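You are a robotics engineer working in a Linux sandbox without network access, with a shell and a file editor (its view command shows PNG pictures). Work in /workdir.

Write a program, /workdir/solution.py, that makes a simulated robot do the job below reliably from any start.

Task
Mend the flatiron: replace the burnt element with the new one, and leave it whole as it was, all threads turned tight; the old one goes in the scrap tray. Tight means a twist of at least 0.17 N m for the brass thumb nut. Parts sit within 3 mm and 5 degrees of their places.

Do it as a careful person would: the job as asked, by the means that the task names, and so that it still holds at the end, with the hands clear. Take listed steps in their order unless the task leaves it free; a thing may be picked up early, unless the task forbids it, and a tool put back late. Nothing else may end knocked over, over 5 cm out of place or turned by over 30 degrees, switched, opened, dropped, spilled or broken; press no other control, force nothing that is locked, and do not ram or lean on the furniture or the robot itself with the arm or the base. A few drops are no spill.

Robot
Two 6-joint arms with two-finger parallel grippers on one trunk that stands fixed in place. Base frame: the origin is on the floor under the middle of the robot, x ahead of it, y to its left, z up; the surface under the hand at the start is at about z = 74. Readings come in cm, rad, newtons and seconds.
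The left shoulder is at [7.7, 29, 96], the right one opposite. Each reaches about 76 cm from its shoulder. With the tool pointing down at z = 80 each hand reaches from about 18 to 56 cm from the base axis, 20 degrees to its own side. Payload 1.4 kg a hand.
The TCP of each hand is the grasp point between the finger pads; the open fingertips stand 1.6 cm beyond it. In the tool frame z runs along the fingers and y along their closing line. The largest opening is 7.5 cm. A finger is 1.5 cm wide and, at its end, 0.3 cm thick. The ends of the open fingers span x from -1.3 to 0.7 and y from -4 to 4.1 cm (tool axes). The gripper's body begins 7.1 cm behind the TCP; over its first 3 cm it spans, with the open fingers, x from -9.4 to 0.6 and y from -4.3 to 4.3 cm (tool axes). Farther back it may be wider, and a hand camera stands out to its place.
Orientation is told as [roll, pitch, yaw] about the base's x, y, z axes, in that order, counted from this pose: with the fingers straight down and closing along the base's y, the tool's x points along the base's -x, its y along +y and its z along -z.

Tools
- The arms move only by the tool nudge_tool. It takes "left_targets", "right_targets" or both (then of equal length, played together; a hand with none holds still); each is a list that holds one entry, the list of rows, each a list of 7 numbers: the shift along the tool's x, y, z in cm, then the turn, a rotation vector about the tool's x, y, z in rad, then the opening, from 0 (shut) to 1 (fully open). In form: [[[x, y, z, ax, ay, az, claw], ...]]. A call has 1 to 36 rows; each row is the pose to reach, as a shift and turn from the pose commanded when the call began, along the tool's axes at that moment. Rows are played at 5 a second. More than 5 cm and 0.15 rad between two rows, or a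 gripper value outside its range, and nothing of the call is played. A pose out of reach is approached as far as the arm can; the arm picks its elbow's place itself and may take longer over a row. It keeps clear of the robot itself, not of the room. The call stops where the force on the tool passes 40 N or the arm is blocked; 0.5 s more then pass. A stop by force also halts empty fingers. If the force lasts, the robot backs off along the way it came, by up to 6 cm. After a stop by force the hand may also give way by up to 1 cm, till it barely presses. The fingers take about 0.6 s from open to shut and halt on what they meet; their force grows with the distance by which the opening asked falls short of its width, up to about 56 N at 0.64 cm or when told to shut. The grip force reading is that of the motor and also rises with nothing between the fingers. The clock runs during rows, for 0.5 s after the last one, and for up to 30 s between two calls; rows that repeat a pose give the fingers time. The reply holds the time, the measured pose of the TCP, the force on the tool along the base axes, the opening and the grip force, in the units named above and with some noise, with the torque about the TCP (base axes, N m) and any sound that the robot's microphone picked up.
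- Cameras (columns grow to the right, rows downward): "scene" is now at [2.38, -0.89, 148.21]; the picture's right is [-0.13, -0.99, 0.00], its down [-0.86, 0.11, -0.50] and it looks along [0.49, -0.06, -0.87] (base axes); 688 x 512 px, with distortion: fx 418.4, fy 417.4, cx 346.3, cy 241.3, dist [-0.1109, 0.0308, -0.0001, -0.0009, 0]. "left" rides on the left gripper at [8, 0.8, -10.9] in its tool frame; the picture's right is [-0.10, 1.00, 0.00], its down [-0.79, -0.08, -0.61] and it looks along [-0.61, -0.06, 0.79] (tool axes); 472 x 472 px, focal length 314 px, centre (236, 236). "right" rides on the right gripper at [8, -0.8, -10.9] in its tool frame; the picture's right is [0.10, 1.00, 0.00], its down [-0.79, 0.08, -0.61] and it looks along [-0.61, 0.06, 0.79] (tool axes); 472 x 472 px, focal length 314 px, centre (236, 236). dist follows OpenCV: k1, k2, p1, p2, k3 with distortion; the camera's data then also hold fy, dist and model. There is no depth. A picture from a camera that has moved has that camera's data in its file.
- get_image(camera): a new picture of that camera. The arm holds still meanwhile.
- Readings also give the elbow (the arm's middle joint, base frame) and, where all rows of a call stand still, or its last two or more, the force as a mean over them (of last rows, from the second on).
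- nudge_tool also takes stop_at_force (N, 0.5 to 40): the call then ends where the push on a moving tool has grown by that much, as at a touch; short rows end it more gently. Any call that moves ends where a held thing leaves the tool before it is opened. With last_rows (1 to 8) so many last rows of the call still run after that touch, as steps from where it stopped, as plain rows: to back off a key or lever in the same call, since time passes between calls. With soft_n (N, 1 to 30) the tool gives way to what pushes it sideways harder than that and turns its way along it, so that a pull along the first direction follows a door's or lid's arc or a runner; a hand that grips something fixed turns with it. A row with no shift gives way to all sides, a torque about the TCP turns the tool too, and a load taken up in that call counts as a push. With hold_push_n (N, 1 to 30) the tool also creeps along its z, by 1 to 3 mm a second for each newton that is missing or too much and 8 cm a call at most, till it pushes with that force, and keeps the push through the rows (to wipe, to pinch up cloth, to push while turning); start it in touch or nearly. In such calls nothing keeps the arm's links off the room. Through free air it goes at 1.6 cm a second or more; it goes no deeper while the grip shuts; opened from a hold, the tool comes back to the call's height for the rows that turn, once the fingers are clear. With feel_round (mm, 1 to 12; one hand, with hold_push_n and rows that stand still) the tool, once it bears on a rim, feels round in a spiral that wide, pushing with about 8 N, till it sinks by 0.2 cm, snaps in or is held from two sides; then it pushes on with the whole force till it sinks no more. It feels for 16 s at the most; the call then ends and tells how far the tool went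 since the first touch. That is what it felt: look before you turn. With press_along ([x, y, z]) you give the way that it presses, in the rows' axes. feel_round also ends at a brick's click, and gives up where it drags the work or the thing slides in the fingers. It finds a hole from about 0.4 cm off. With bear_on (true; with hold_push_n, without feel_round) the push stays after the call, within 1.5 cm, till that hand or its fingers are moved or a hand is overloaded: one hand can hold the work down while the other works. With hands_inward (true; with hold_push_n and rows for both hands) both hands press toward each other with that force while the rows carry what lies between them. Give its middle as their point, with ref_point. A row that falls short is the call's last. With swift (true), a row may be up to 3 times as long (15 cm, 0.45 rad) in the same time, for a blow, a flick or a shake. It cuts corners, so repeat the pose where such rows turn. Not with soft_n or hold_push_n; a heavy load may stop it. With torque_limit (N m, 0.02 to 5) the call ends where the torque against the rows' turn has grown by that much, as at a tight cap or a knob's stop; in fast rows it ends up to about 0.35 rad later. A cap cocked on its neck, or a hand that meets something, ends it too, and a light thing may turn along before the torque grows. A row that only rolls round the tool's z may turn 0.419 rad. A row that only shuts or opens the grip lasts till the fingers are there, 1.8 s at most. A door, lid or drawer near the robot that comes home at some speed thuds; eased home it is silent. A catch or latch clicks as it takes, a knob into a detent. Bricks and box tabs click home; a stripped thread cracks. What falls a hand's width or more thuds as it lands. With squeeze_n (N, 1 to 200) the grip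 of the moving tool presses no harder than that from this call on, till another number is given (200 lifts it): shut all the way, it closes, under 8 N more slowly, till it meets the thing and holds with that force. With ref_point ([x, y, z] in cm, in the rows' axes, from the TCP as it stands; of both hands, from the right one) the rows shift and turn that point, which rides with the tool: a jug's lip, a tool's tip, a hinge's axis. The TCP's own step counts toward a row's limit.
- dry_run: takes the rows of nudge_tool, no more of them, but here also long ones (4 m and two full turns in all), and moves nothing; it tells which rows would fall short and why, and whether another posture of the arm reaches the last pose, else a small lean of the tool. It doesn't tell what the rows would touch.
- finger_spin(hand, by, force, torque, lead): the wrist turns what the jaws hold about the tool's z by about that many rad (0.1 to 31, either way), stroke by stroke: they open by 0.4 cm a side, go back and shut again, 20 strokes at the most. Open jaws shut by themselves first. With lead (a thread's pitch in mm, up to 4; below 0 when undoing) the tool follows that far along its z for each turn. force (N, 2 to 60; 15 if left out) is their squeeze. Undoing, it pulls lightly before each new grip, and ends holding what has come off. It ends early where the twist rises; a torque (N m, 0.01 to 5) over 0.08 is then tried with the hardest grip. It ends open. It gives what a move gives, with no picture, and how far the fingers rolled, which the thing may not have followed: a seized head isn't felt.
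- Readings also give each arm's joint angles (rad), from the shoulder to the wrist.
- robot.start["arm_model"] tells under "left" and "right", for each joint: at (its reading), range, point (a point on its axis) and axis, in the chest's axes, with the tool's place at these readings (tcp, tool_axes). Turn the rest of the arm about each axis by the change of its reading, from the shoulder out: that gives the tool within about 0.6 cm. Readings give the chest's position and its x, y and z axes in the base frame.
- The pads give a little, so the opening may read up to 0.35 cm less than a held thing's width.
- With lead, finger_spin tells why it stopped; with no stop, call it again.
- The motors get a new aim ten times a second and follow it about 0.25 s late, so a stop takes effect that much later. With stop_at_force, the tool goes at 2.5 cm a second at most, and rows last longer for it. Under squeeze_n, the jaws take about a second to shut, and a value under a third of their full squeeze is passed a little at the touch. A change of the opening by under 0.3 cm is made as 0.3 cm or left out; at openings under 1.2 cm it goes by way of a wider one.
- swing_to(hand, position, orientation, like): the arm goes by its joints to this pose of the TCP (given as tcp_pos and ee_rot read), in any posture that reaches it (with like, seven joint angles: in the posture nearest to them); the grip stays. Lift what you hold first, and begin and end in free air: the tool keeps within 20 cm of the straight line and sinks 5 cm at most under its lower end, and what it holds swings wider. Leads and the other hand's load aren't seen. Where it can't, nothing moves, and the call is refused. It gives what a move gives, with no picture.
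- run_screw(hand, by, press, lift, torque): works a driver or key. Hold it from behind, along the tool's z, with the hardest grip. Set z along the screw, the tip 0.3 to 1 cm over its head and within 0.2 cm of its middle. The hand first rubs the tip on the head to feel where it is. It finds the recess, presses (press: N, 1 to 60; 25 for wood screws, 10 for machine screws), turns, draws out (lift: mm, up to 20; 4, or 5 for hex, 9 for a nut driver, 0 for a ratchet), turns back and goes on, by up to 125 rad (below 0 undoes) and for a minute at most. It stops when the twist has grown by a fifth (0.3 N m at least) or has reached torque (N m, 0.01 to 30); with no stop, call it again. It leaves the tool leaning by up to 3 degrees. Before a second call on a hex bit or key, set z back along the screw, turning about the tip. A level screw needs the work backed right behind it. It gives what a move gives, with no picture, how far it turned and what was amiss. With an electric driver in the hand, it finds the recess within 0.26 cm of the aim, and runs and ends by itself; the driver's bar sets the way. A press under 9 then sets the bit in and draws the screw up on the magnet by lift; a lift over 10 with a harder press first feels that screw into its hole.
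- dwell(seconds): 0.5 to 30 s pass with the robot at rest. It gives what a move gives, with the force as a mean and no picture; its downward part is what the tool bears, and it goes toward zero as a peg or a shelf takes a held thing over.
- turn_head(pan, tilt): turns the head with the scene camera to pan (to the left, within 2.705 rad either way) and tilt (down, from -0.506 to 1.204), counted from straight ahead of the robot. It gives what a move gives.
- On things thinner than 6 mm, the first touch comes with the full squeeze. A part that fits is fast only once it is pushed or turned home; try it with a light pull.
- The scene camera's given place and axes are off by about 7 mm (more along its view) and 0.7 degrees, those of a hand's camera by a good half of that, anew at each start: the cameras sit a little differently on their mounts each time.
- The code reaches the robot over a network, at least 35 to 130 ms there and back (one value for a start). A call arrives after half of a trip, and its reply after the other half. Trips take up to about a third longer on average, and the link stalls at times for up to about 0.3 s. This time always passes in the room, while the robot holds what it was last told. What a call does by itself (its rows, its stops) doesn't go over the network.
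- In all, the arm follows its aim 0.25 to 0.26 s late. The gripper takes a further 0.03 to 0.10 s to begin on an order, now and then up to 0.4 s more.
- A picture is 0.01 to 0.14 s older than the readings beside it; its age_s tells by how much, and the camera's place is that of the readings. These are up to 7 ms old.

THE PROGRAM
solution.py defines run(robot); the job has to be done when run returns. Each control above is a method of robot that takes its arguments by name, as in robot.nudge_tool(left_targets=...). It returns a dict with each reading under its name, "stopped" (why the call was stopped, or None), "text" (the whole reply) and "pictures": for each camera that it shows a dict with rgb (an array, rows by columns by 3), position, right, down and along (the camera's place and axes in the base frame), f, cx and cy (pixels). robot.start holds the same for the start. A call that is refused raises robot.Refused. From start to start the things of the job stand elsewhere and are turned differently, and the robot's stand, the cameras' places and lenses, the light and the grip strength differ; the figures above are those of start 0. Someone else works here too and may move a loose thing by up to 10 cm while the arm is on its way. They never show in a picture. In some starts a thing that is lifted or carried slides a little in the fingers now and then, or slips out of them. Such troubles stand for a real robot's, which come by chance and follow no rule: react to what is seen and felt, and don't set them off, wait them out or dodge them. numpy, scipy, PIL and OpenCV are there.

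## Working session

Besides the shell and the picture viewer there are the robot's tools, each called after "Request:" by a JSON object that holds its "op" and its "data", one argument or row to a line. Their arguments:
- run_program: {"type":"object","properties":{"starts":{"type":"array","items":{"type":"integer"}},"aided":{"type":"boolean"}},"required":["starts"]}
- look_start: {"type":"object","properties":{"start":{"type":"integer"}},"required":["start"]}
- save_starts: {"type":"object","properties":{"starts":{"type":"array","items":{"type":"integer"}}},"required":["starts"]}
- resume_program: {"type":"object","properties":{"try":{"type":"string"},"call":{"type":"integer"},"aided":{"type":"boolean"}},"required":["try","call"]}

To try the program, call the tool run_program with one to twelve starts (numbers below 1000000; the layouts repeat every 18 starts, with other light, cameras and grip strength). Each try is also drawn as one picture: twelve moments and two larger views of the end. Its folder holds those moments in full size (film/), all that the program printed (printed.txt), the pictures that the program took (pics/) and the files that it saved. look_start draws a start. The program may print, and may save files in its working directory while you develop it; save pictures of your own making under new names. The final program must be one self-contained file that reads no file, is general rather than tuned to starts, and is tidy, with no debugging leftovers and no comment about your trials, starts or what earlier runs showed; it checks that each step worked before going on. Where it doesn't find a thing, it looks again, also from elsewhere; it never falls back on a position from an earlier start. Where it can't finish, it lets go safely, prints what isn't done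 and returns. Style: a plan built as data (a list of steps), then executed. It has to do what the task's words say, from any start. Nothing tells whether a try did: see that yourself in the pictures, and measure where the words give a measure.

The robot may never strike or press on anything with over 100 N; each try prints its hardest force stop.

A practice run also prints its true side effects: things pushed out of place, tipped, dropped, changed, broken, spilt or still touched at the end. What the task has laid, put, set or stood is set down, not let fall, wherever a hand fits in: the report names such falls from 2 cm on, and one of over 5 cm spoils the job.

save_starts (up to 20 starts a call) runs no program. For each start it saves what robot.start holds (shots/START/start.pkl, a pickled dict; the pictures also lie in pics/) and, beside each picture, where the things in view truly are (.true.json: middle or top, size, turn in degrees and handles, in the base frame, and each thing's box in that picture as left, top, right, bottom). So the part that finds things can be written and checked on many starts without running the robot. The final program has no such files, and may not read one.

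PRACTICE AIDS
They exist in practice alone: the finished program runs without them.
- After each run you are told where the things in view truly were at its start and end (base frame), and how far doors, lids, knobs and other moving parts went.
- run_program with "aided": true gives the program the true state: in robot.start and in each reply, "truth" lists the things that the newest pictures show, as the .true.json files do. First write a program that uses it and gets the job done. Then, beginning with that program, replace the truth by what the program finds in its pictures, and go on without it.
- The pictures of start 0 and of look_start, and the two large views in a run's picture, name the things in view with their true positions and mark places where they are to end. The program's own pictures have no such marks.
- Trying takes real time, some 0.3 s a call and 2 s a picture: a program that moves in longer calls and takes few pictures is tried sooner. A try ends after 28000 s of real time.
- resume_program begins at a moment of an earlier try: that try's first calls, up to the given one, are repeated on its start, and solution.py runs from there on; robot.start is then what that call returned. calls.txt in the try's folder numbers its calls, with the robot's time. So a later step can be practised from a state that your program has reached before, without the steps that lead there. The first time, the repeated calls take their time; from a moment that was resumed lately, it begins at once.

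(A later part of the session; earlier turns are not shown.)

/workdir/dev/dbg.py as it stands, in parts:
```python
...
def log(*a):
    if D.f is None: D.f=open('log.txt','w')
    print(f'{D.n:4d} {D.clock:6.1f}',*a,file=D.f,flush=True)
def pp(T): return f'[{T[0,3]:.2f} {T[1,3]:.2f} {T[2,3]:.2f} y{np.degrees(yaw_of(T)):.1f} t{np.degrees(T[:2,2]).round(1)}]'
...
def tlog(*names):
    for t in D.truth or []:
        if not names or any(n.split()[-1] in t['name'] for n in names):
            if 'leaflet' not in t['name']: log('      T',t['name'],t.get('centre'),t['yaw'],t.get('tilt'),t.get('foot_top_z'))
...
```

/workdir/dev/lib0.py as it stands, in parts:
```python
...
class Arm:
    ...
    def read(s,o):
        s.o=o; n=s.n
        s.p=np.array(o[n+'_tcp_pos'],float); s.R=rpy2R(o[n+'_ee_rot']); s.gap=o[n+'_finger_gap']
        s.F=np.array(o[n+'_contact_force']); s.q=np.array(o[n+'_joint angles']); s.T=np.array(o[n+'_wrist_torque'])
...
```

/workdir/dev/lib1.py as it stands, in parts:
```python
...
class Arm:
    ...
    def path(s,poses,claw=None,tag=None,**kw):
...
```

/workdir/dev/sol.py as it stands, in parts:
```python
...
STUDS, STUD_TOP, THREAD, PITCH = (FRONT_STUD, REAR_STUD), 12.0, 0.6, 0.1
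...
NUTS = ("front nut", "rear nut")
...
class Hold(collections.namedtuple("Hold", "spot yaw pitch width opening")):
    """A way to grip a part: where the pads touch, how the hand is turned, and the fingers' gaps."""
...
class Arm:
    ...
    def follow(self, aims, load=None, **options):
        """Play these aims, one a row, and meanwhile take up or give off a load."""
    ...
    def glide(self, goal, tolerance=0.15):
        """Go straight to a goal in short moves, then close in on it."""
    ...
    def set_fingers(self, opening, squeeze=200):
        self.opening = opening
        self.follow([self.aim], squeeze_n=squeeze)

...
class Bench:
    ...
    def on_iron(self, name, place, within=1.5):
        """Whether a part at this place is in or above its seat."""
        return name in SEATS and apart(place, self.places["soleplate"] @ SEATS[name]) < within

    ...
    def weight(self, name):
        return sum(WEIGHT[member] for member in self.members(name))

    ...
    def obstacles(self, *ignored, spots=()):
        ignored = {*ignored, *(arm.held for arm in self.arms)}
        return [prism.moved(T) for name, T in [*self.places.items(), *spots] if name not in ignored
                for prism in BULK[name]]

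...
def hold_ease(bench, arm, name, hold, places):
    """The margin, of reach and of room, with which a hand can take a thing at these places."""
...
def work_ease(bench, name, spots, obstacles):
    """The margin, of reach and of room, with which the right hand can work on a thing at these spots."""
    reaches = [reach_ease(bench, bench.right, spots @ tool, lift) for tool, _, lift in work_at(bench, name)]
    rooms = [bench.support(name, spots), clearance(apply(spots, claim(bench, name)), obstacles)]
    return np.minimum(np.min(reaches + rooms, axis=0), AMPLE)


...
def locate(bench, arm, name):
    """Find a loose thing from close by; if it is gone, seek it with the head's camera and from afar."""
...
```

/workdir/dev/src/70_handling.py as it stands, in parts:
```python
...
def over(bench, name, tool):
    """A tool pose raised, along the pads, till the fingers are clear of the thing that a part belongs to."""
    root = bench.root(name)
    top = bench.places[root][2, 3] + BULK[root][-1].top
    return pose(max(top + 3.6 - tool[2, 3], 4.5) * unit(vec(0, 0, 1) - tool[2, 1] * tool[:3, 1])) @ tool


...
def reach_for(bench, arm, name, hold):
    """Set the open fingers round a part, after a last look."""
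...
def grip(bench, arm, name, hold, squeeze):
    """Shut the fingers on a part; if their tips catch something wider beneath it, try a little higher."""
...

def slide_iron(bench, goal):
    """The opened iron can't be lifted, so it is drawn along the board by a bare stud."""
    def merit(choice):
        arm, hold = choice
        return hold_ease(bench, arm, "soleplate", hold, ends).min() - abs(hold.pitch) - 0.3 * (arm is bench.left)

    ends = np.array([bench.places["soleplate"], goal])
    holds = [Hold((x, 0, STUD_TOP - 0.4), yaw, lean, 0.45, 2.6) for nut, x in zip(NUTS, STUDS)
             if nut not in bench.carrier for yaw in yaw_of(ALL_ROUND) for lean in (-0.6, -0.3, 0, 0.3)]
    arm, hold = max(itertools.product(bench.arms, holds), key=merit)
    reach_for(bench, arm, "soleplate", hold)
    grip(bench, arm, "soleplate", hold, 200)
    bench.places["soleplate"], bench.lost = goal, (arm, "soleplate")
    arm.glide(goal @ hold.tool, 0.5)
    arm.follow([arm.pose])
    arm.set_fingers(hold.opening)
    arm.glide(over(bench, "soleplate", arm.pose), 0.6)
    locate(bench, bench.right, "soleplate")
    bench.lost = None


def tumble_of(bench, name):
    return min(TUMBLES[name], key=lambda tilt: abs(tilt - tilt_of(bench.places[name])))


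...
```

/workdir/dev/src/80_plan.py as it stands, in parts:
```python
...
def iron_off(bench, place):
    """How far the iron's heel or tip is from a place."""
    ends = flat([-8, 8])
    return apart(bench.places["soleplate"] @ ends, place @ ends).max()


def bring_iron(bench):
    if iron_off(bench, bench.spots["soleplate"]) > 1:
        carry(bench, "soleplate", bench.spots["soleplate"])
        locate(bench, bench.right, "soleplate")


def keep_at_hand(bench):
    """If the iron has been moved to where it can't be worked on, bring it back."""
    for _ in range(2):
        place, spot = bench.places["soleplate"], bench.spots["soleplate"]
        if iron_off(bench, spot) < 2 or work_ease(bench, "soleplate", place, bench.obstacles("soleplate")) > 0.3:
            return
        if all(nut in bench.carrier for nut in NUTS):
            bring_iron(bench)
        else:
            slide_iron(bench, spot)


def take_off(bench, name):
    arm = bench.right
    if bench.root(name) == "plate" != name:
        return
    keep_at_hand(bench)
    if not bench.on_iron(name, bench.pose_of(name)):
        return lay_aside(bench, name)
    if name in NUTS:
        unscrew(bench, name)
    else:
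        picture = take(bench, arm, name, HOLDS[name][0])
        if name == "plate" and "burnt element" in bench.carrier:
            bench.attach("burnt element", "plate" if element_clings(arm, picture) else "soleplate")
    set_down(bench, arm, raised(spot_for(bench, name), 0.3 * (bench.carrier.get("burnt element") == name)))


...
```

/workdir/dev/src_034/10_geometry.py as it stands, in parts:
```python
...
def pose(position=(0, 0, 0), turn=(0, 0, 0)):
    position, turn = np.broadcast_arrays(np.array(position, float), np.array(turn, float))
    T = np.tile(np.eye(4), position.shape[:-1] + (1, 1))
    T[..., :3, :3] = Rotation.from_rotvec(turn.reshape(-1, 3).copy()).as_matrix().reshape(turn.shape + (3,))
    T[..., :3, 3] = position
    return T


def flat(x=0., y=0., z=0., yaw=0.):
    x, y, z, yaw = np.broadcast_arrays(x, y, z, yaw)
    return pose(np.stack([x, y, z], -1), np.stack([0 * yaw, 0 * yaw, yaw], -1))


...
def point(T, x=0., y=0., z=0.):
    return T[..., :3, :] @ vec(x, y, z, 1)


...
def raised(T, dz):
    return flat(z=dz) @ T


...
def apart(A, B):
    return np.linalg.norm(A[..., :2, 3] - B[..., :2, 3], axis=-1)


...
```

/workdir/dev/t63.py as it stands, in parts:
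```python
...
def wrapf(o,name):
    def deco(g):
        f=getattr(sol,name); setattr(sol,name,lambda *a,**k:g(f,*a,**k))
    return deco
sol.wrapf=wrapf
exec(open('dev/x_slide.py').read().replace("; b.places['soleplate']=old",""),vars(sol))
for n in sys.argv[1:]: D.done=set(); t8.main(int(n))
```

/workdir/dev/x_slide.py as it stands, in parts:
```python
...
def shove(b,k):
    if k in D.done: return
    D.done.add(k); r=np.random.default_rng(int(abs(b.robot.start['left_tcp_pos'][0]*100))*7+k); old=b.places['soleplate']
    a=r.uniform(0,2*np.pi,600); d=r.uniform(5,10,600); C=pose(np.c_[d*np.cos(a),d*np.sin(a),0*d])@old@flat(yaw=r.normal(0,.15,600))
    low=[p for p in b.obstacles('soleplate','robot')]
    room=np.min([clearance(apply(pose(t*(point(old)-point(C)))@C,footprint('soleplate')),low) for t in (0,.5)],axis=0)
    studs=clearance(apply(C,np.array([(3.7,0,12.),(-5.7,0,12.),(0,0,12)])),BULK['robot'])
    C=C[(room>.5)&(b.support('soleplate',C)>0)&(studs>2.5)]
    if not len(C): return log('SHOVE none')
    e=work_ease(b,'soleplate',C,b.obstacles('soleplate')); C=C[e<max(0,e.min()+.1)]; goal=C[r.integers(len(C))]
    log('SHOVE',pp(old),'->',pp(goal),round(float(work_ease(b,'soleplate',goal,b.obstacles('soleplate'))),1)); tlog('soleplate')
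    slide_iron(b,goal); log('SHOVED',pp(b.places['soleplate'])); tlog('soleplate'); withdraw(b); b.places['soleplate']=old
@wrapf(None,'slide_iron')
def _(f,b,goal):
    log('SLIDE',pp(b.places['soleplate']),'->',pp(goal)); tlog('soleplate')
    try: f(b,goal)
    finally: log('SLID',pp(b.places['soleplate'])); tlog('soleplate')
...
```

```bash
cd /workdir; for s in 158 201 207 209; do mkdir -p keep/036_start$s; cp -r runs/036_start$s/pics keep/036_start$s/ 2>/dev/null; echo == $s; grep -A1 "SHOVE\|SLID\|TROUBLE" runs/036_start$s/log.txt | grep "SHOVE \|SLID\|TROUBLE\| T soleplate" | sed -E 's/ +/ /g; s/ t\[[^]]*\]//g; s/\[74.9, 86.9\]//' | cut -c1-110 | awk '/T sole/{sub(/.*soleplate/,"");printf " T%s",$0;next}{printf "\n%s",$0}'; echo; done
```

```text
== 158

 203 334.9 SHOVE [25.39 -13.79 75.07 y-116.6] -> [33.25 -14.05 75.07 y-116.6] -1.1 T [24.2, -13.5, 80.9] -117.0 0 
 203 334.9 SLIDE [25.39 -13.79 75.07 y-116.6] -> [33.25 -14.05 75.07 y-116.6] T [24.2, -13.5, 80.9] -117.0 0 
 235 376.8 SLID [30.99 -13.81 74.96 y-95.0] T [29.7, -13.5, 80.9] -95.0 0  T [29.7, -13.5, 80.9] -95.0 0 
 253 405.8 TROUBLE the soleplate has been moved
 382 587.8 SHOVE [30.98 -13.99 74.97 y-94.8] -> [27.05 -10.84 74.97 y-121.1] -0.2 T [29.7, -13.3, 80.9] -95.0 0 
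 382 587.8 SLIDE [30.98 -13.99 74.97 y-94.8] -> [27.05 -10.84 74.97 y-121.1] T [29.7, -13.3, 80.9] -95.0 0 
 404 610.7 SLID [26.97 -10.69 75.07 y-112.7] T [25.7, -10.5, 80.9] -113.0 0  T [25.7, -10.5, 80.9] -113.0 0 
 414 624.9 TROUBLE the soleplate has been moved
 417 632.0 SLIDE [27.03 -10.73 74.83 y-113.0] -> [25.50 -13.79 74.90 y-116.7] T [25.7, -10.5, 80.9] -113.0 0 
 436 652.5 SLID [25.83 -13.67 75.03 y-122.7] T [24.6, -13.4, 80.9] -123.0 0 
 493 718.8 SHOVE [25.66 -13.73 75.03 y-123.1] -> [21.22 -16.80 75.03 y-115.2] -3.1 T [24.6, -13.4, 80.9] -123.0 0 
 493 718.8 SLIDE [25.66 -13.73 75.03 y-123.1] -> [21.22 -16.80 75.03 y-115.2] T [24.6, -13.4, 80.9] -123.0 0 
 514 740.6 SLID [21.31 -16.84 75.07 y-115.6] T [20.1, -16.5, 80.9] -116.0 0  T [20.1, -16.5, 80.9] -116.0 0 
 524 754.6 TROUBLE the soleplate has been moved
 527 758.5 SLIDE [21.19 -16.98 75.15 y-114.7] -> [25.50 -13.79 74.90 y-116.7] T [20.1, -16.5, 80.9] -116.0 0 
 548 784.9 SLID [25.36 -14.02 74.96 y-117.9] T [24.1, -13.6, 80.9] -118.0 0 
 608 853.3 SHOVE [25.21 -14.03 75.07 y-117.4] -> [21.17 -18.56 75.07 y-115.6] -3.1 T [24.1, -13.6, 80.9] -118.0 0 
 608 853.3 SLIDE [25.21 -14.03 75.07 y-117.4] -> [21.17 -18.56 75.07 y-115.6] T [24.1, -13.6, 80.9] -118.0 0 
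 633 878.1 SLID [21.10 -18.67 75.14 y-116.3] T [20.1, -18.3, 80.9] -117.0 0  T [20.1, -18.3, 80.9] -117.0 0 
 643 888.5 TROUBLE the soleplate has been moved
 646 893.1 SLIDE [21.52 -18.12 75.41 y-115.6] -> [25.50 -13.79 74.90 y-116.7] T [20.1, -18.3, 80.9] -117.0 0 
 667 916.1 SLID [24.11 -13.94 75.05 y-128.1] T [23.1, -13.6, 80.9] -128.0 0 
 667 916.1 SLIDE [24.11 -13.94 75.05 y-128.1] -> [25.50 -13.79 74.90 y-116.7] T [23.1, -13.6, 80.9] -128.0 0 
 682 932.7 TROUBLE the right hand doesn't get to its place
 682 932.7 SLID [25.50 -13.79 74.90 y-116.7] T [23.5, -13.9, 80.9] -125.0 0 
 782 1040.6 SHOVE [24.79 -14.41 75.03 y-124.5] -> [29.82 -13.76 75.03 y-131.1] -0.6 T [23.7, -14.0, 80.9] -125.0 0 
 782 1040.6 SLIDE [24.79 -14.41 75.03 y-124.5] -> [29.82 -13.76 75.03 y-131.1] T [23.7, -14.0, 80.9] -125.0 0 
 802 1063.8 SLID [28.17 -13.54 75.11 y-115.5] T [27.1, -13.2, 80.9] -116.0 0  T [27.1, -13.2, 80.9] -116.0 0 
 817 1081.9 TROUBLE the iron isn't where it was
 839 1107.2 SLIDE [28.15 -13.50 75.10 y-115.8] -> [25.50 -13.79 74.90 y-116.7] T [27.1, -13.2, 80.9] -116.0 0 
 854 1122.0 TROUBLE the right hand doesn't get to its place
 854 1122.0 SLID [25.50 -13.79 74.90 y-116.7] T [26.7, -13.7, 81.0] -122.0 1 [74.8, 87.1]
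 963 1258.2 TROUBLE the front nut has been moved
1104 1449.1 SHOVE [26.81 -14.78 75.11 y-126.2] -> [20.55 -18.44 75.11 y-143.7] -5.0 T [25.6, -14.3, 80.9] -127.0 0 
1104 1449.1 SLIDE [26.81 -14.78 75.11 y-126.2] -> [20.55 -18.44 75.11 y-143.7] T [25.6, -14.3, 80.9] -127.0 0 
1122 1469.7 TROUBLE the right hand doesn't get to its place
1122 1469.7 SLID [20.55 -18.44 75.11 y-143.7] T [21.0, -18.6, 80.9] -139.0 0 [74.9, 87.0]
1133 1481.0 SLIDE [22.10 -18.93 75.14 y-138.4] -> [25.50 -13.79 74.90 y-116.7] T [21.1, -18.6, 80.9] -139.0 0 
1150 1498.6 TROUBLE the right hand doesn't get to its place
1150 1498.6 SLID [25.50 -13.79 74.90 y-116.7] T [23.6, -14.5, 80.9] -123.0 0 
1167 1522.4 TROUBLE the right hand is held up
1342 1745.1 TROUBLE the left hand is held up
== 201

 206 330.2 SHOVE [34.15 -32.11 74.97 y-110.3] -> [43.23 -34.88 74.97 y-99.5] -0.3 T [34.9, -32.1, 80.9] -110.0 0 
 206 330.2 SLIDE [34.15 -32.11 74.97 y-110.3] -> [43.23 -34.88 74.97 y-99.5] T [34.9, -32.1, 80.9] -110.0 0 
 241 377.8 SLID [40.38 -34.94 75.04 y-69.5] T [41.2, -34.9, 80.9] -69.0 0  T [41.2, -34.9, 80.9] -69.0 0 
 259 407.4 TROUBLE the soleplate has been moved
 351 551.2 TROUBLE the right arm was stopped: stopped in row 3 (right hand): the held thing left the tool; the
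 369 573.5 SLIDE [40.28 -34.91 74.91 y-68.9] -> [34.22 -32.28 74.90 y-110.1] T [41.2, -34.9, 80.9] -69.0 0 
 405 649.1 SLID [39.44 -32.99 74.95 y-65.1] T [40.3, -32.9, 80.9] -65.0 0 
 405 649.1 SLIDE [39.44 -32.99 74.95 y-65.1] -> [34.22 -32.28 74.90 y-110.1] T [40.3, -32.9, 80.9] -65.0 0 
 441 693.4 SLID [39.32 -32.85 75.07 y-64.8] T [40.3, -32.9, 80.9] -65.0 0 
 441 693.4 TROUBLE no hand can move the handle
 444 700.2 SLIDE [39.32 -32.85 75.07 y-64.8] -> [34.22 -32.28 74.90 y-110.1] T [40.3, -32.9, 80.9] -65.0 0 
 480 743.8 SLID [39.19 -32.70 75.04 y-63.5] T [40.1, -32.7, 80.9] -63.0 0 
 480 743.8 SLIDE [39.19 -32.70 75.04 y-63.5] -> [34.22 -32.28 74.90 y-110.1] T [40.1, -32.7, 80.9] -63.0 0 
 514 787.5 SLID [39.16 -32.66 74.85 y-63.6] T [40.1, -32.7, 80.9] -63.0 0 
 514 787.5 TROUBLE no hand can move the handle
 517 794.2 SLIDE [39.16 -32.66 74.85 y-63.6] -> [34.22 -32.28 74.90 y-110.1] T [40.1, -32.7, 80.9] -63.0 0 
 574 867.1 SLID [39.28 -32.70 74.95 y-63.7] T [40.1, -32.6, 80.9] -63.0 0 
 574 867.1 SLIDE [39.28 -32.70 74.95 y-63.7] -> [34.22 -32.28 74.90 y-110.1] T [40.1, -32.6, 80.9] -63.0 0 
 608 912.8 SLID [39.33 -32.66 74.96 y-63.6] T [40.1, -32.6, 80.9] -63.0 0 
 608 912.8 TROUBLE no hand can move the handle
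 611 921.2 SLIDE [39.33 -32.66 74.96 y-63.6] -> [34.22 -32.28 74.90 y-110.1] T [40.1, -32.6, 80.9] -63.0 0 
 645 962.9 SLID [39.19 -32.59 74.91 y-63.8] T [40.1, -32.6, 80.9] -64.0 0 
 645 962.9 SLIDE [39.19 -32.59 74.91 y-63.8] -> [34.22 -32.28 74.90 y-110.1] T [40.1, -32.6, 80.9] -64.0 0 
 672 993.3 TROUBLE the right hand doesn't get to its place
 672 993.3 SLID [34.22 -32.28 74.90 y-110.1] T [35.0, -32.2, 80.9] -88.0 0 
 706 1033.5 SLIDE [34.19 -32.19 74.89 y-88.0] -> [34.22 -32.28 74.90 y-110.1] T [35.0, -32.2, 80.9] -88.0 0 
 730 1058.4 TROUBLE the right hand doesn't get to its place
 730 1058.4 SLID [34.22 -32.28 74.90 y-110.1] T [35.0, -32.2, 80.9] -88.0 0 
 749 1083.2 SLIDE [33.97 -32.16 75.13 y-88.5] -> [34.22 -32.28 74.90 y-110.1] T [34.9, -32.2, 80.9] -88.0 0 
 782 1120.4 SLID [33.82 -32.17 74.86 y-89.4] T [34.8, -32.3, 80.9] -89.0 0 
 782 1120.4 SLIDE [33.82 -32.17 74.86 y-89.4] -> [34.22 -32.28 74.90 y-110.1] T [34.8, -32.3, 80.9] -89.0 0 
 811 1157.8 SLID [33.34 -32.56 74.91 y-93.9] T [34.4, -32.6, 80.9] -94.0 0 
 843 1197.2 TROUBLE the handle is not to be seen
 846 1201.8 SLIDE [33.34 -32.56 74.91 y-93.9] -> [34.22 -32.28 74.90 y-110.1] T [34.4, -32.6, 80.9] -94.0 0 
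 875 1240.5 SLID [33.24 -32.56 74.96 y-94.4] T [34.3, -32.6, 80.9] -94.0 0 
 875 1240.5 SLIDE [33.24 -32.56 74.96 y-94.4] -> [34.22 -32.28 74.90 y-110.1] T [34.3, -32.6, 80.9] -94.0 0 
 920 1298.4 SLID [33.25 -32.56 74.94 y-94.5] T [34.3, -32.6, 80.9] -94.0 0 
 952 1337.2 TROUBLE the handle has been moved
== 207

 201 312.5 SHOVE [27.33 -34.18 75.07 y-88.9] -> [26.98 -40.74 75.07 y-79.0] -0.0 T [27.6, -33.6, 80.9] -88.0 0 
 201 312.5 SLIDE [27.33 -34.18 75.07 y-88.9] -> [26.98 -40.74 75.07 y-79.0] T [27.6, -33.6, 80.9] -88.0 0 
 217 330.4 TROUBLE the right hand doesn't get to its place
 217 330.4 SLID [26.98 -40.74 75.07 y-79.0] T [27.6, -38.7, 80.9] -87.0 0 
 352 524.5 SHOVE [27.25 -39.39 75.12 y-88.1] -> [27.88 -46.42 75.12 y-88.9] -0.3 T [27.6, -38.7, 80.9] -87.0 0 
 352 524.5 SLIDE [27.25 -39.39 75.12 y-88.1] -> [27.88 -46.42 75.12 y-88.9] T [27.6, -38.7, 80.9] -87.0 0 
 368 547.4 TROUBLE the right hand doesn't get to its place
 368 547.4 SLID [27.88 -46.42 75.12 y-88.9] T [28.0, -44.2, 80.9] -86.0 0 
 379 559.1 SLIDE [27.53 -44.85 74.88 y-86.2] -> [27.30 -33.84 74.90 y-88.9] T [28.0, -44.2, 80.9] -86.0 0 
 387 571.6 TROUBLE the right hand is held up
 387 571.6 SLID [27.30 -33.84 74.90 y-88.9] T [28.0, -44.2, 80.9] -85.0 0 
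 405 596.2 SLIDE [27.54 -44.77 75.06 y-86.0] -> [27.30 -33.84 74.90 y-88.9] T [28.0, -44.2, 80.9] -85.0 0 
 413 608.7 TROUBLE the right hand is held up
 413 608.7 SLID [27.30 -33.84 74.90 y-88.9] T [28.0, -44.2, 80.9] -86.0 0 
 431 633.1 SLIDE [27.53 -44.79 75.07 y-86.1] -> [27.30 -33.84 74.90 y-88.9] T [28.0, -44.2, 80.9] -86.0 0 
 439 645.2 TROUBLE the right hand is held up
 439 645.2 SLID [27.30 -33.84 74.90 y-88.9] T [28.0, -44.2, 80.9] -86.0 0 
 457 670.1 SLIDE [27.58 -44.79 75.05 y-86.1] -> [27.30 -33.84 74.90 y-88.9] T [28.0, -44.2, 80.9] -85.0 0 
 465 682.6 TROUBLE the right hand is held up
 465 682.6 SLID [27.30 -33.84 74.90 y-88.9] T [27.9, -44.2, 80.9] -86.0 0 
 483 706.3 SLIDE [27.48 -44.82 75.03 y-86.4] -> [27.30 -33.84 74.90 y-88.9] T [27.9, -44.2, 80.9] -86.0 0 
 491 717.7 TROUBLE the right hand is held up
 491 717.7 SLID [27.30 -33.84 74.90 y-88.9] T [27.9, -44.2, 80.9] -86.0 0 
 509 741.3 SLIDE [27.47 -44.69 75.14 y-86.2] -> [27.30 -33.84 74.90 y-88.9] T [27.9, -44.2, 80.9] -86.0 0 
 517 752.8 TROUBLE the right hand is held up
 517 752.8 SLID [27.30 -33.84 74.90 y-88.9] T [27.9, -44.2, 80.9] -86.0 0 
 535 778.0 SLIDE [27.42 -44.75 75.07 y-86.4] -> [27.30 -33.84 74.90 y-88.9] T [27.9, -44.2, 80.9] -86.0 0 
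 543 789.6 TROUBLE the right hand is held up
 543 789.6 SLID [27.30 -33.84 74.90 y-88.9] T [28.0, -44.0, 80.9] -85.0 0 
 561 813.7 SLIDE [27.63 -44.64 75.14 y-85.9] -> [27.30 -33.84 74.90 y-88.9] T [28.0, -44.0, 80.9] -85.0 0 
 569 826.8 TROUBLE the right hand is held up
 569 826.8 SLID [27.30 -33.84 74.90 y-88.9] T [28.0, -44.0, 80.9] -85.0 0 
== 209

 210 326.9 SHOVE [26.63 -33.24 74.96 y-110.6] -> [24.00 -24.22 74.96 y-107.1] -0.1 T [26.3, -33.2, 80.9] -111.0 0 
 210 326.9 SLIDE [26.63 -33.24 74.96 y-110.6] -> [24.00 -24.22 74.96 y-107.1] T [26.3, -33.2, 80.9] -111.0 0 
 234 357.1 SLID [24.11 -25.09 74.91 y-110.4] T [23.9, -25.0, 80.9] -111.0 0  T [23.9, -25.0, 80.9] -111.0 0 
 252 385.4 TROUBLE the soleplate has been moved
 255 390.4 SLIDE [24.13 -25.06 74.92 y-110.6] -> [26.70 -33.18 74.90 y-110.3] T [23.9, -25.0, 80.9] -111.0 0 
 277 415.7 SLID [25.49 -32.33 74.87 y-95.8] T [25.2, -32.3, 80.9] -96.0 0 
 403 593.1 SHOVE [25.61 -32.41 75.01 y-95.2] -> [23.92 -24.39 75.01 y-104.6] -0.0 T [25.2, -32.3, 80.9] -95.0 0 
 403 593.1 SLIDE [25.61 -32.41 75.01 y-95.2] -> [23.92 -24.39 75.01 y-104.6] T [25.2, -32.3, 80.9] -95.0 0 
 424 621.8 SLID [23.12 -24.57 74.93 y-93.9] T [22.9, -24.6, 80.9] -94.0 0  T [22.9, -24.6, 80.9] -94.0 0 
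 442 651.4 TROUBLE the soleplate has been moved
 445 655.7 SLIDE [23.18 -24.71 74.98 y-93.8] -> [26.70 -33.18 74.90 y-110.3] T [22.9, -24.6, 80.9] -94.0 0 
 481 699.8 SLID [24.88 -31.78 74.95 y-87.5] T [24.6, -31.7, 80.9] -88.0 0 
 538 768.7 SHOVE [24.84 -31.78 74.98 y-87.6] -> [24.82 -37.33 74.98 y-92.6] 0.2 T [24.6, -31.7, 80.9] -88.0 0 
 538 768.7 SLIDE [24.84 -31.78 74.98 y-87.6] -> [24.82 -37.33 74.98 y-92.6] T [24.6, -31.7, 80.9] -88.0 0 
 558 792.8 SLID [24.40 -37.28 75.06 y-86.5] T [24.0, -37.0, 80.9] -86.0 0  T [24.0, -37.0, 80.9] -86.0 0 
 576 818.1 TROUBLE the soleplate has been moved
 579 822.6 SLIDE [24.27 -37.18 74.98 y-86.4] -> [26.70 -33.18 74.90 y-110.3] T [24.0, -37.0, 80.9] -86.0 0 
 608 856.0 SLID [25.15 -33.09 74.88 y-87.0] T [24.8, -33.0, 80.9] -87.0 0 
 666 920.9 SHOVE [25.16 -33.14 74.97 y-87.2] -> [24.79 -38.54 74.97 y-95.4] 0.1 T [24.8, -33.0, 80.9] -87.0 0 
 666 920.9 SLIDE [25.16 -33.14 74.97 y-87.2] -> [24.79 -38.54 74.97 y-95.4] T [24.8, -33.0, 80.9] -87.0 0 
 687 946.1 SLID [24.49 -38.22 74.94 y-90.4] T [24.2, -38.1, 80.9] -91.0 0  T [24.2, -38.1, 80.9] -91.0 0 
 697 956.6 TROUBLE the soleplate has been moved
 700 961.2 SLIDE [24.42 -37.88 75.30 y-91.1] -> [26.70 -33.18 74.90 y-110.3] T [24.2, -38.1, 80.9] -91.0 0 
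 708 971.3 TROUBLE the fingers missed the soleplate
 708 971.3 SLID [24.61 -37.82 75.34 y-90.6] T [24.2, -38.1, 80.9] -91.0 0 
 718 981.5 SLIDE [24.49 -38.10 75.06 y-90.8] -> [26.70 -33.18 74.90 y-110.3] T [24.2, -38.1, 80.9] -91.0 0 
 746 1018.6 SLID [25.02 -34.01 75.03 y-89.3] T [24.8, -33.9, 80.9] -90.0 0 
 827 1111.9 SHOVE [25.18 -34.23 75.06 y-89.6] -> [30.67 -39.71 75.06 y-71.3] -0.6 T [24.8, -34.0, 80.9] -90.0 0 
 827 1111.9 SLIDE [25.18 -34.23 75.06 y-89.6] -> [30.67 -39.71 75.06 y-71.3] T [24.8, -34.0, 80.9] -90.0 0 
 856 1152.3 SLID [29.27 -40.01 74.97 y-51.8] T [29.0, -39.8, 80.9] -52.0 0  T [29.0, -39.8, 80.9] -52.0 0 
 871 1171.4 TROUBLE the iron isn't where it was
 900 1209.2 SLIDE [29.27 -40.01 74.89 y-51.6] -> [26.70 -33.18 74.90 y-110.3] T [29.0, -39.8, 80.9] -52.0 0 
 936 1251.2 SLID [23.99 -34.25 74.97 y-65.3] T [23.8, -34.0, 80.9] -65.0 0 
 936 1251.2 SLIDE [23.99 -34.25 74.97 y-65.3] -> [26.70 -33.18 74.90 y-110.3] T [23.8, -34.0, 80.9] -65.0 0 
 971 1291.7 SLID [24.04 -34.31 75.01 y-65.3] T [23.8, -34.0, 80.9] -65.0 0 
1000 1321.4 SLIDE [24.17 -34.28 75.08 y-65.2] -> [26.70 -33.18 74.90 y-110.3] T [23.8, -34.0, 80.9] -65.0 0 
1033 1366.7 SLID [23.99 -34.25 74.98 y-65.4] T [23.8, -34.0, 80.9] -65.0 0 
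1033 1366.7 SLIDE [23.99 -34.25 74.98 y-65.4] -> [26.70 -33.18 74.90 y-110.3] T [23.8, -34.0, 80.9] -65.0 0 
1066 1406.3 SLID [24.00 -34.24 74.95 y-65.4] T [23.8, -34.0, 80.9] -65.0 0 
1108 1453.5 SLIDE [24.14 -34.22 75.05 y-65.4] -> [26.70 -33.18 74.90 y-110.3] T [23.8, -34.0, 80.9] -65.0 0 
1141 1499.3 SLID [24.05 -34.21 74.98 y-65.5] T [23.8, -34.0, 80.9] -65.0 0 
1141 1499.3 SLIDE [24.05 -34.21 74.98 y-65.5] -> [26.70 -33.18 74.90 y-110.3] T [23.8, -34.0, 80.9] -65.0 0 
1176 1545.1 SLID [24.11 -34.25 75.05 y-65.4] T [23.8, -34.0, 80.9] -66.0 0 
1286 1690.2 SHOVE [24.18 -34.26 75.01 y-65.3] -> [31.67 -35.50 75.01 y-62.0] -0.7 T [23.9, -34.0, 80.9] -66.0 0 
1286 1690.2 SLIDE [24.18 -34.26 75.01 y-65.3] -> [31.67 -35.50 75.01 y-62.0] T [23.9, -34.0, 80.9] -66.0 0 
1294 1701.5 TROUBLE the right hand is held up
1294 1701.5 SLID [31.67 -35.50 75.01 y-62.0] T [24.1, -33.9, 81.0] -68.0 2 [74.8, 87.3]
1313 1729.7 SLIDE [24.20 -34.12 74.94 y-68.5] -> [26.70 -33.18 74.90 y-110.3] T [24.0, -33.9, 80.9] -68.0 0 
1337 1755.3 SLID [27.72 -33.53 75.01 y-99.2] T [27.6, -33.3, 80.9] -99.0 0 
```

```bash
cd /workdir; python - <<'E'
import sys,re; sys.path.insert(0,'dev')
from ed import sub
s=open('dev/src/70_handling.py').read()
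a=s.index('def slide_iron'); b=s.index('def tumble_of')
s=s[:a]+'''def drag_iron(bench, stud, shift):
    """The opened iron can't be carried, so one end of it is raised a little by a bare stud and drawn along."""
    def merit(choice):
        arm, hold = choice
        return hold_ease(bench, arm, "soleplate", hold, ends).min() - abs(hold.pitch) - 0.3 * (arm is bench.left)

    ends = pose([0 * shift, shift]) @ bench.places["soleplate"]
    holds = [Hold((stud, 0, STUD_TOP - 0.5), yaw, lean, 0.45, 2.6)
             for yaw in yaw_of(ALL_ROUND) for lean in (-0.6, -0.3, 0, 0.3)]
    arm, hold = max(itertools.product(bench.arms, holds), key=merit)
    reach_for(bench, arm, "soleplate", hold)
    grip(bench, arm, "soleplate", hold, 200)
    bench.places["soleplate"], bench.lost, goal = ends[1], (arm, "soleplate"), pose(shift) @ arm.pose
    arm.follow([raised(arm.pose, 0.4)] * 4, load=0.6 * bench.weight("soleplate"))
    try:
        arm.glide(raised(goal, 0.4), 0.6)
    finally:
        arm.follow([raised(arm.pose, -0.4)] * 4, load=0.)
    arm.set_fingers(hold.opening)
    arm.glide(over(bench, "soleplate", arm.pose), 0.6)
    locate(bench, bench.right, "soleplate")
    bench.lost = None


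'''+s[b:]
open('dev/src/70_handling.py','w').write(s)
s=open('dev/src/80_plan.py').read()
a=s.index('def keep_at_hand'); b=s.index('def take_off')
s=s[:a]+'''def keep_at_hand(bench):
    """If the iron has been moved to where it can't be worked on, bring it back, unless a part is stuck on it."""
    for enough in (-0.5, 0.5, 0.5):
        place, spot = bench.places["soleplate"], bench.spots["soleplate"]
        if (iron_off(bench, spot) < 2 or work_ease(bench, "soleplate", place, bench.obstacles("soleplate")) > enough
                or any(bench.on_iron(*entry) for entry in bench.places.items())):
            return
        bare = [stud for nut, stud in zip(NUTS, STUDS) if nut not in bench.carrier]
        if not bare:
            return bring_iron(bench)
        miss, stud = max((apart(place @ flat(stud), spot @ flat(stud)), stud) for stud in bare)
        if miss > 1.5:
            drag_iron(bench, stud, (point(spot, stud) - point(place, stud)) * [1, 1, 0])


'''+s[b:]
open('dev/src/80_plan.py','w').write(s)
s=open('dev/x_slide.py').read()
s=s.replace("slide_iron(b,goal); log('SHOVED'","[drag_iron(b,x,(point(goal,x)-point(b.places['soleplate'],x))*[1,1,0]) for n,x in zip(NUTS,STUDS) if n not in b.carrier]; log('SHOVED'")
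s=s.replace("""@wrapf(None,'slide_iron')
def _(f,b,goal):
    log('SLIDE',pp(b.places['soleplate']),'->',pp(goal)); tlog('soleplate')
    try: f(b,goal)""","""@wrapf(None,'drag_iron')
def _(f,b,x,d):
    log('SLIDE',pp(b.places['soleplate']),x,d); tlog('soleplate')
    try: f(b,x,d)""").replace("e<max(0,e.min()+.1)","e<max(-1,e.min()+.3)")
open('dev/x_slide.py','w').write(s)
E
sed -n 1,87p dev/src/10_geometry.py | grep -A8 "^def pose\|^def apart\|^def point"; sh dev/lg.sh 036_start158 1322 1345 170 | grep -v " T " | head -30; sh dev/lg.sh 036_start158 1150 1168 170 | grep -v " T " | tail -9
```

```text
def pose(position=(0, 0, 0), turn=(0, 0, 0)):
    position, turn = np.broadcast_arrays(np.array(position, float), np.array(turn, float))
    T = np.tile(np.eye(4), position.shape[:-1] + (1, 1))
    T[..., :3, :3] = Rotation.from_rotvec(turn.reshape(-1, 3).copy()).as_matrix().reshape(turn.shape + (3,))
    T[..., :3, 3] = position
    return T


def flat(x=0., y=0., z=0., yaw=0.):
--
def point(T, x=0., y=0., z=0.):
    return T[..., :3, :] @ vec(x, y, z, 1)


def yaw_of(T):
    return np.arctan2(T[..., 1, 0], T[..., 0, 0])


def tilt_of(T):
--
def apart(A, B):
    return np.linalg.norm(A[..., :2, 3] - B[..., :2, 3], axis=-1)


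def downward(x, y, z, yaw=0., pitch=0., roll=0.):
    """A tool pose with the fingers down; at zero yaw the hand's camera is on the -x side."""
    return flat(x, y, z, yaw) @ pose(turn=(0, pitch, 0)) @ pose(turn=(roll, 0, 0)) @ np.diag([-1., 1, -1, 1])
1322 l glance/snapshot 1 [44.21 2.63 81.53 y63.4 t[-18.8 -38.3]] lag [-0.16 -0.14 0.13][0.1 -0.2 -0.] F [-0.4, -0.3, -0.1] tw -0.01 g 3.4 0.0
1323 SEE burnt element True [51.46 -1.18 74.94 y-25.8 t[0.1 0.]] d [0.06 0.35 -0.05][0.1 0.1 0.5] score [0.49 0.46 0.37] share [0.91 0.81 0.3 0.76 0.91] view [0.73 0.74 0
1324 l glide/steer 1 [44.45 2.95 81.30 y64.3 t[-18.7 -38.4]] lag [-0.09 -0.18 0.08][0.1 -0.2 -0.1] F [-1.0, 0.2, 0.4] tw -0.03 g 3.4 0.1
1325 l glide/steer 3 [44.58 2.95 79.27 y63.9 t[-18.7 -38.4]] lag [0.06 -0.24 0.26][-0. -0.3 -0.3] F [0.1, 0.3, 0.5] tw -0.01 g 3.4 0.1
1326 l glide/steer 3 [44.50 3.00 77.05 y63.7 t[-18.3 -38.6]] lag [0.15 -0.29 0.44][-0.3 -0.7 -0.4] F [0.5, -0.4, -0.3] tw 0.01 g 3.4 0.1
1327 l glide/steer 1 [44.36 3.11 76.83 y64.6 t[-18.5 -38.5]] lag [0.08 -0.22 0.35][-0.2 -0.5 -0.1] F [-1.2, 0.6, 0.3] tw 0.01 g 3.4 0.1
1328 l grip/set_fingers 1 [44.36 3.08 76.85 y64.6 t[-18.7 -38.5]] lag [0.08 -0.26 0.37][-0.3 -0.4 -0.2] F [0.9, 0.0, -0.2] tw 0.03 g 1.72 43.8
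1329 l take/lift 1 [44.36 3.09 76.99 y64.9 t[-18.8 -38.5]] lag [-0. 0.01 -0.16][0.1 0.2 0.1] F [0.5, 0.2, -0.7] tw 0.01 g 1.72 43.5
1330 l glide/steer 2 [44.20 3.15 78.05 y65.6 t[-19.1 -38.4]] lag [-0.17 0.08 -0.53][0.3 0.8 0.2] F [0.0, 0.4, 0.1] tw 0.0 g 1.72 43.4
1331 l glide/steer 2 [44.45 3.06 79.99 y64.5 t[-18.3 -38.7]] lag [-0.08 0.06 -0.4][0.2 0.5 0.4] F [0.2, 0.2, -1.3] tw 0.0 g 1.72 42.8
1332 GRASP burnt element d [0.27 0.08 -0.36][0.5 0.8 -0.1] nom [0.24 0.08 -0.37][0.5 0.9 0.1] share [0.86] [51.78 -0.81 78.18 y-26.0 t[-0.2 -0.7]]
1333 l travel/swing 11 [65.44 -2.55 81.87 y132.5 t[29.5 -31.9]] lag [0.22 0.33 0.37][-0.3 -0.1 -0.1] F [2.3, -1.1, -0.1] tw 0.01 g 1.72 43.5
1334 l set_down/travel 1 [65.44 -2.53 80.67 y132.5 t[29.6 -31.9]] lag [0.21 0.35 0.53][-0.4 -0.2 -0.] F [-1.7, 0.4, 0.1] tw 0.0 g 1.72 43.4
1335 GRASP burnt element d [0.37 0.05 -0.36][-0.2 -0.3 -1.1] nom [0.61 0.13 -0.73][0.3 0.6 -0.9] share [0.75 0.69 0.71 0.76 0.69 0.69 0.63 0.62 0.77 0.72 0.65 0.67 0.71 0
1336 l lower/steer 3 [65.32 -3.23 78.68 y131.6 t[29.1 -31.4]] lag [0.09 0.32 0.14][-0.3 0.2 0.3] F [2.9, -1.2, 0.1] tw 0.0 g 1.72 42.9
1337 l lower/steer 3 [65.58 -3.33 77.38 y130.7 t[29.4 -31.6]] lag [0.23 0.2 0.24][-0.2 0. 0.5] F [-2.1, 0.5, 0.7] tw 0.04 g 1.72 43.4
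1338 l lower/steer 2 [65.56 -3.44 77.53 y130.4 t[29.7 -31.7]] lag [0.34 -0.02 1.08][-0.4 -0.7 0.5] F [1.4, -0.3, 1.8] tw 0.03 g 1.72 43.5
1338 LOWER burnt element [-0.05 -0.25 0.50 y0.1 t[-0.4 0.6]]
1339 l set_down/let_go 1 [65.55 -3.45 77.43 y130.5 t[29.7 -31.7]] lag [-0.01 -0. -0.1][0. 0.1 0.] F [-0.9, 0.5, -0.6] tw -0.01 g 1.72 42.9
1340 l let_go/set_fingers 1 [65.56 -3.44 77.43 y130.4 t[29.6 -31.7]] lag [0. 0. -0.1][0.1 0.1 -0.] F [1.0, -0.2, -0.2] tw 0.04 g 3.4 0.1
1341 l glide/steer 3 [65.42 -3.38 79.14 y130.5 t[29.4 -31.6]] lag [-0.1 0.1 -0.64][0.2 0.4 -0.] F [0.8, 0.2, -0.3] tw 0.02 g 3.4 0.2
1342 l glide/steer 3 [64.74 -3.01 80.29 y131.5 t[28.1 -30.8]] lag [-0.84 0.6 -2.27][1.4 2.7 0.] F [-2.2, 1.0, -0.1] tw 0.0 g 3.4 0.1
1342 TROUBLE the left hand is held up
1342 RECOVER
1343 l travel/swing 17 [27.01 41.87 99.71 y-151.6 t[8.3 4.5]] lag [0.01 -0.13 -0.29][-0.1 0.2 -0.3] F [1.1, -0.4, -0.9] tw 0.01 g 3.4 0.0
1162 r travel/swing 21 [22.26 -30.39 81.85 y-90.6 t[-0.2 13.7]] lag [0.08 0.08 0.15][-0.3 -0. -0.3] F [0.7, -0.7, 0.3] tw 0.0 g 3.8 0.0
1163 r glance/snapshot 1 [22.22 -30.39 81.81 y-90.6 t[-0.2 13.7]] lag [0.04 0.08 0.11][-0.3 -0. -0.3] F [-0.5, 0.0, 0.3] tw -0.02 g 3.8 0.1
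1164 SEE rear nut True [21.98 -30.29 75.08 y-0.3 t[0.4 -0.3]] d [-0.15 -0.07 0.][0. -0. -0.] score [0.84 0.51 0.44] share [0.87 0.36 0.34 0.87 0.87] view [1. 1. 1. 1. 1.]
1165 r glide/steer 1 [22.13 -30.52 81.74 y-90.1 t[-0.3 13.8]] lag [0.01 0.09 0.11][-0.4 0. -0.1] F [0.2, -0.7, -0.7] tw -0.01 g 3.8 0.0
1166 r glide/steer 3 [22.18 -30.59 79.75 y-90.0 t[-0.1 13.8]] lag [0.12 0.03 0.39][-0.4 -0.3 0.] F [-1.0, 0.5, -0.1] tw 0.0 g 3.8 0.1
1167 r glide/steer 3 [22.17 -30.59 79.76 y-90.0 t[-0.2 13.8]] lag [0.3 -0.02 2.95][-0.5 -0.5 0.3] F [0.5, 1.1, 0.9] tw -0.01 g 3.8 0.0
1167 TROUBLE the right hand is held up
1167 RECOVER
1168 r withdraw/travel 2 [22.09 -30.51 82.68 y-90.0 t[-0.4 13.9]] lag [0.22 0.06 2.62][-0.4 -0.3 0.4] F [-0.4, 0.6, -0.6] tw 0.02 g 3.8 0.1
```

```bash
cd /workdir && cp solution_034_clean.py solution.py && wc -l solution.py && ls && ls dev && diff -r dev/src dev/src_034
```

```text
1927 solution.py
__pycache__
dev
keep
pics
runs
shots
solution.py
solution_027_clean.py
solution_029_clean.py
solution_034_clean.py
start0
view
ab.sh
aimerr.py
around.py
ba2.py
ba3.py
build.sh
c1.py
c29.py
cal3_004_start0.pkl
cal3_004_start2.pkl
cal_004_start0.pkl
cal_004_start2.pkl
dabs.py
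dbg.py
dense.py
depths.py
dims.py
dims2.py
e1.py
e10.py
e11.py
e12.py
e13.py
e2.py
e3.py
e4.py
e5.py
e6.py
e7.py
e8.py
e9.py
ed.py
fingers.pkl
fingers.py
fingers2.py
fitk.py
kp.py
lay.py
ld.py
lg.sh
lib0.py
lib1.py
lint.py
lows.py
m_016_start18.pkl
m_016_start19.pkl
m_016_start21.pkl
m_016_start29.pkl
m_016_start31.pkl
m_016_start33.pkl
mk.py
mkold.sh
mock.sh
mont.py
moved.py
obs_004_start0.pkl
obs_004_start2.pkl
ortho.py
ov.py
rel.py
rf.py
sfm.py
sfm_004_start0.pkl
sfm_004_start2.pkl
short.sh
slips.py
sol.py
sol24.py
sol27.py
src
src_019
src_020
src_021
src_022
src_023
src_024
src_025
src_026
src_027
src_029
src_030
src_033
src_034
t1.py
t2.py
t20.py
t21.py
t22.py
t23.py
t24.py
t25.py
t26.py
t27.py
t28.py
t29.py
t3.py
t30.py
t31.py
t32.py
t33.py
t34.py
t35.py
t36.py
t37.py
t38.py
t39.py
t4.py
t40.py
t41.py
t42.py
t43.py
t44.py
t45.py
t46.py
t47.py
t5.py
t50.py
t51.py
t52.py
t53.py
t6.py
t60.py
t61.py
t62.py
t63.py
t7.py
t8.py
taps.py
tight.py
truth_table.py
vis.py
x_016_start18.pkl
x_016_start19.pkl
x_016_start21.pkl
x_016_start29.pkl
x_016_start31.pkl
x_016_start33.pkl
x_146d.py
x_151d.py
x_89d.py
x_blind.py
x_case.py
x_cramp.py
x_perch.py
x_slide.py
x_thermo.py
x_tumble.py
x_zoo.py
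diff -r dev/src/70_handling.py dev/src_034/70_handling.py
140,163d139
< def drag_iron(bench, stud, shift):
<     """The opened iron can't be carried, so one end of it is raised a little by a bare stud and drawn along."""
<     def merit(choice):
<         arm, hold = choice
<         return hold_ease(bench, arm, "soleplate", hold, ends).min() - abs(hold.pitch) - 0.3 * (arm is bench.left)
< 
<     ends = pose([0 * shift, shift]) @ bench.places["soleplate"]
<     holds = [Hold((stud, 0, STUD_TOP - 0.5), yaw, lean, 0.45, 2.6)
<              for yaw in yaw_of(ALL_ROUND) for lean in (-0.6, -0.3, 0, 0.3)]
<     arm, hold = max(itertools.product(bench.arms, holds), key=merit)
<     reach_for(bench, arm, "soleplate", hold)
<     grip(bench, arm, "soleplate", hold, 200)
<     bench.places["soleplate"], bench.lost, goal = ends[1], (arm, "soleplate"), pose(shift) @ arm.pose
<     arm.follow([raised(arm.pose, 0.4)] * 4, load=0.6 * bench.weight("soleplate"))
<     try:
<         arm.glide(raised(goal, 0.4), 0.6)
<     finally:
<         arm.follow([raised(arm.pose, -0.4)] * 4, load=0.)
<     arm.set_fingers(hold.opening)
<     arm.glide(over(bench, "soleplate", arm.pose), 0.6)
<     locate(bench, bench.right, "soleplate")
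<     bench.lost = None
< 
< 
diff -r dev/src/80_plan.py dev/src_034/80_plan.py
17,31d16
< def keep_at_hand(bench):
<     """If the iron has been moved to where it can't be worked on, bring it back, unless a part is stuck on it."""
<     for enough in (-0.5, 0.5, 0.5):
<         place, spot = bench.places["soleplate"], bench.spots["soleplate"]
<         if (iron_off(bench, spot) < 2 or work_ease(bench, "soleplate", place, bench.obstacles("soleplate")) > enough
<                 or any(bench.on_iron(*entry) for entry in bench.places.items())):
<             return
<         bare = [stud for nut, stud in zip(NUTS, STUDS) if nut not in bench.carrier]
<         if not bare:
<             return bring_iron(bench)
<         miss, stud = max((apart(place @ flat(stud), spot @ flat(stud)), stud) for stud in bare)
<         if miss > 1.5:
<             drag_iron(bench, stud, (point(spot, stud) - point(place, stud)) * [1, 1, 0])
< 
< 
36d20
<     keep_at_hand(bench)
72d55
<     keep_at_hand(bench)
90d72
<     keep_at_hand(bench)
```

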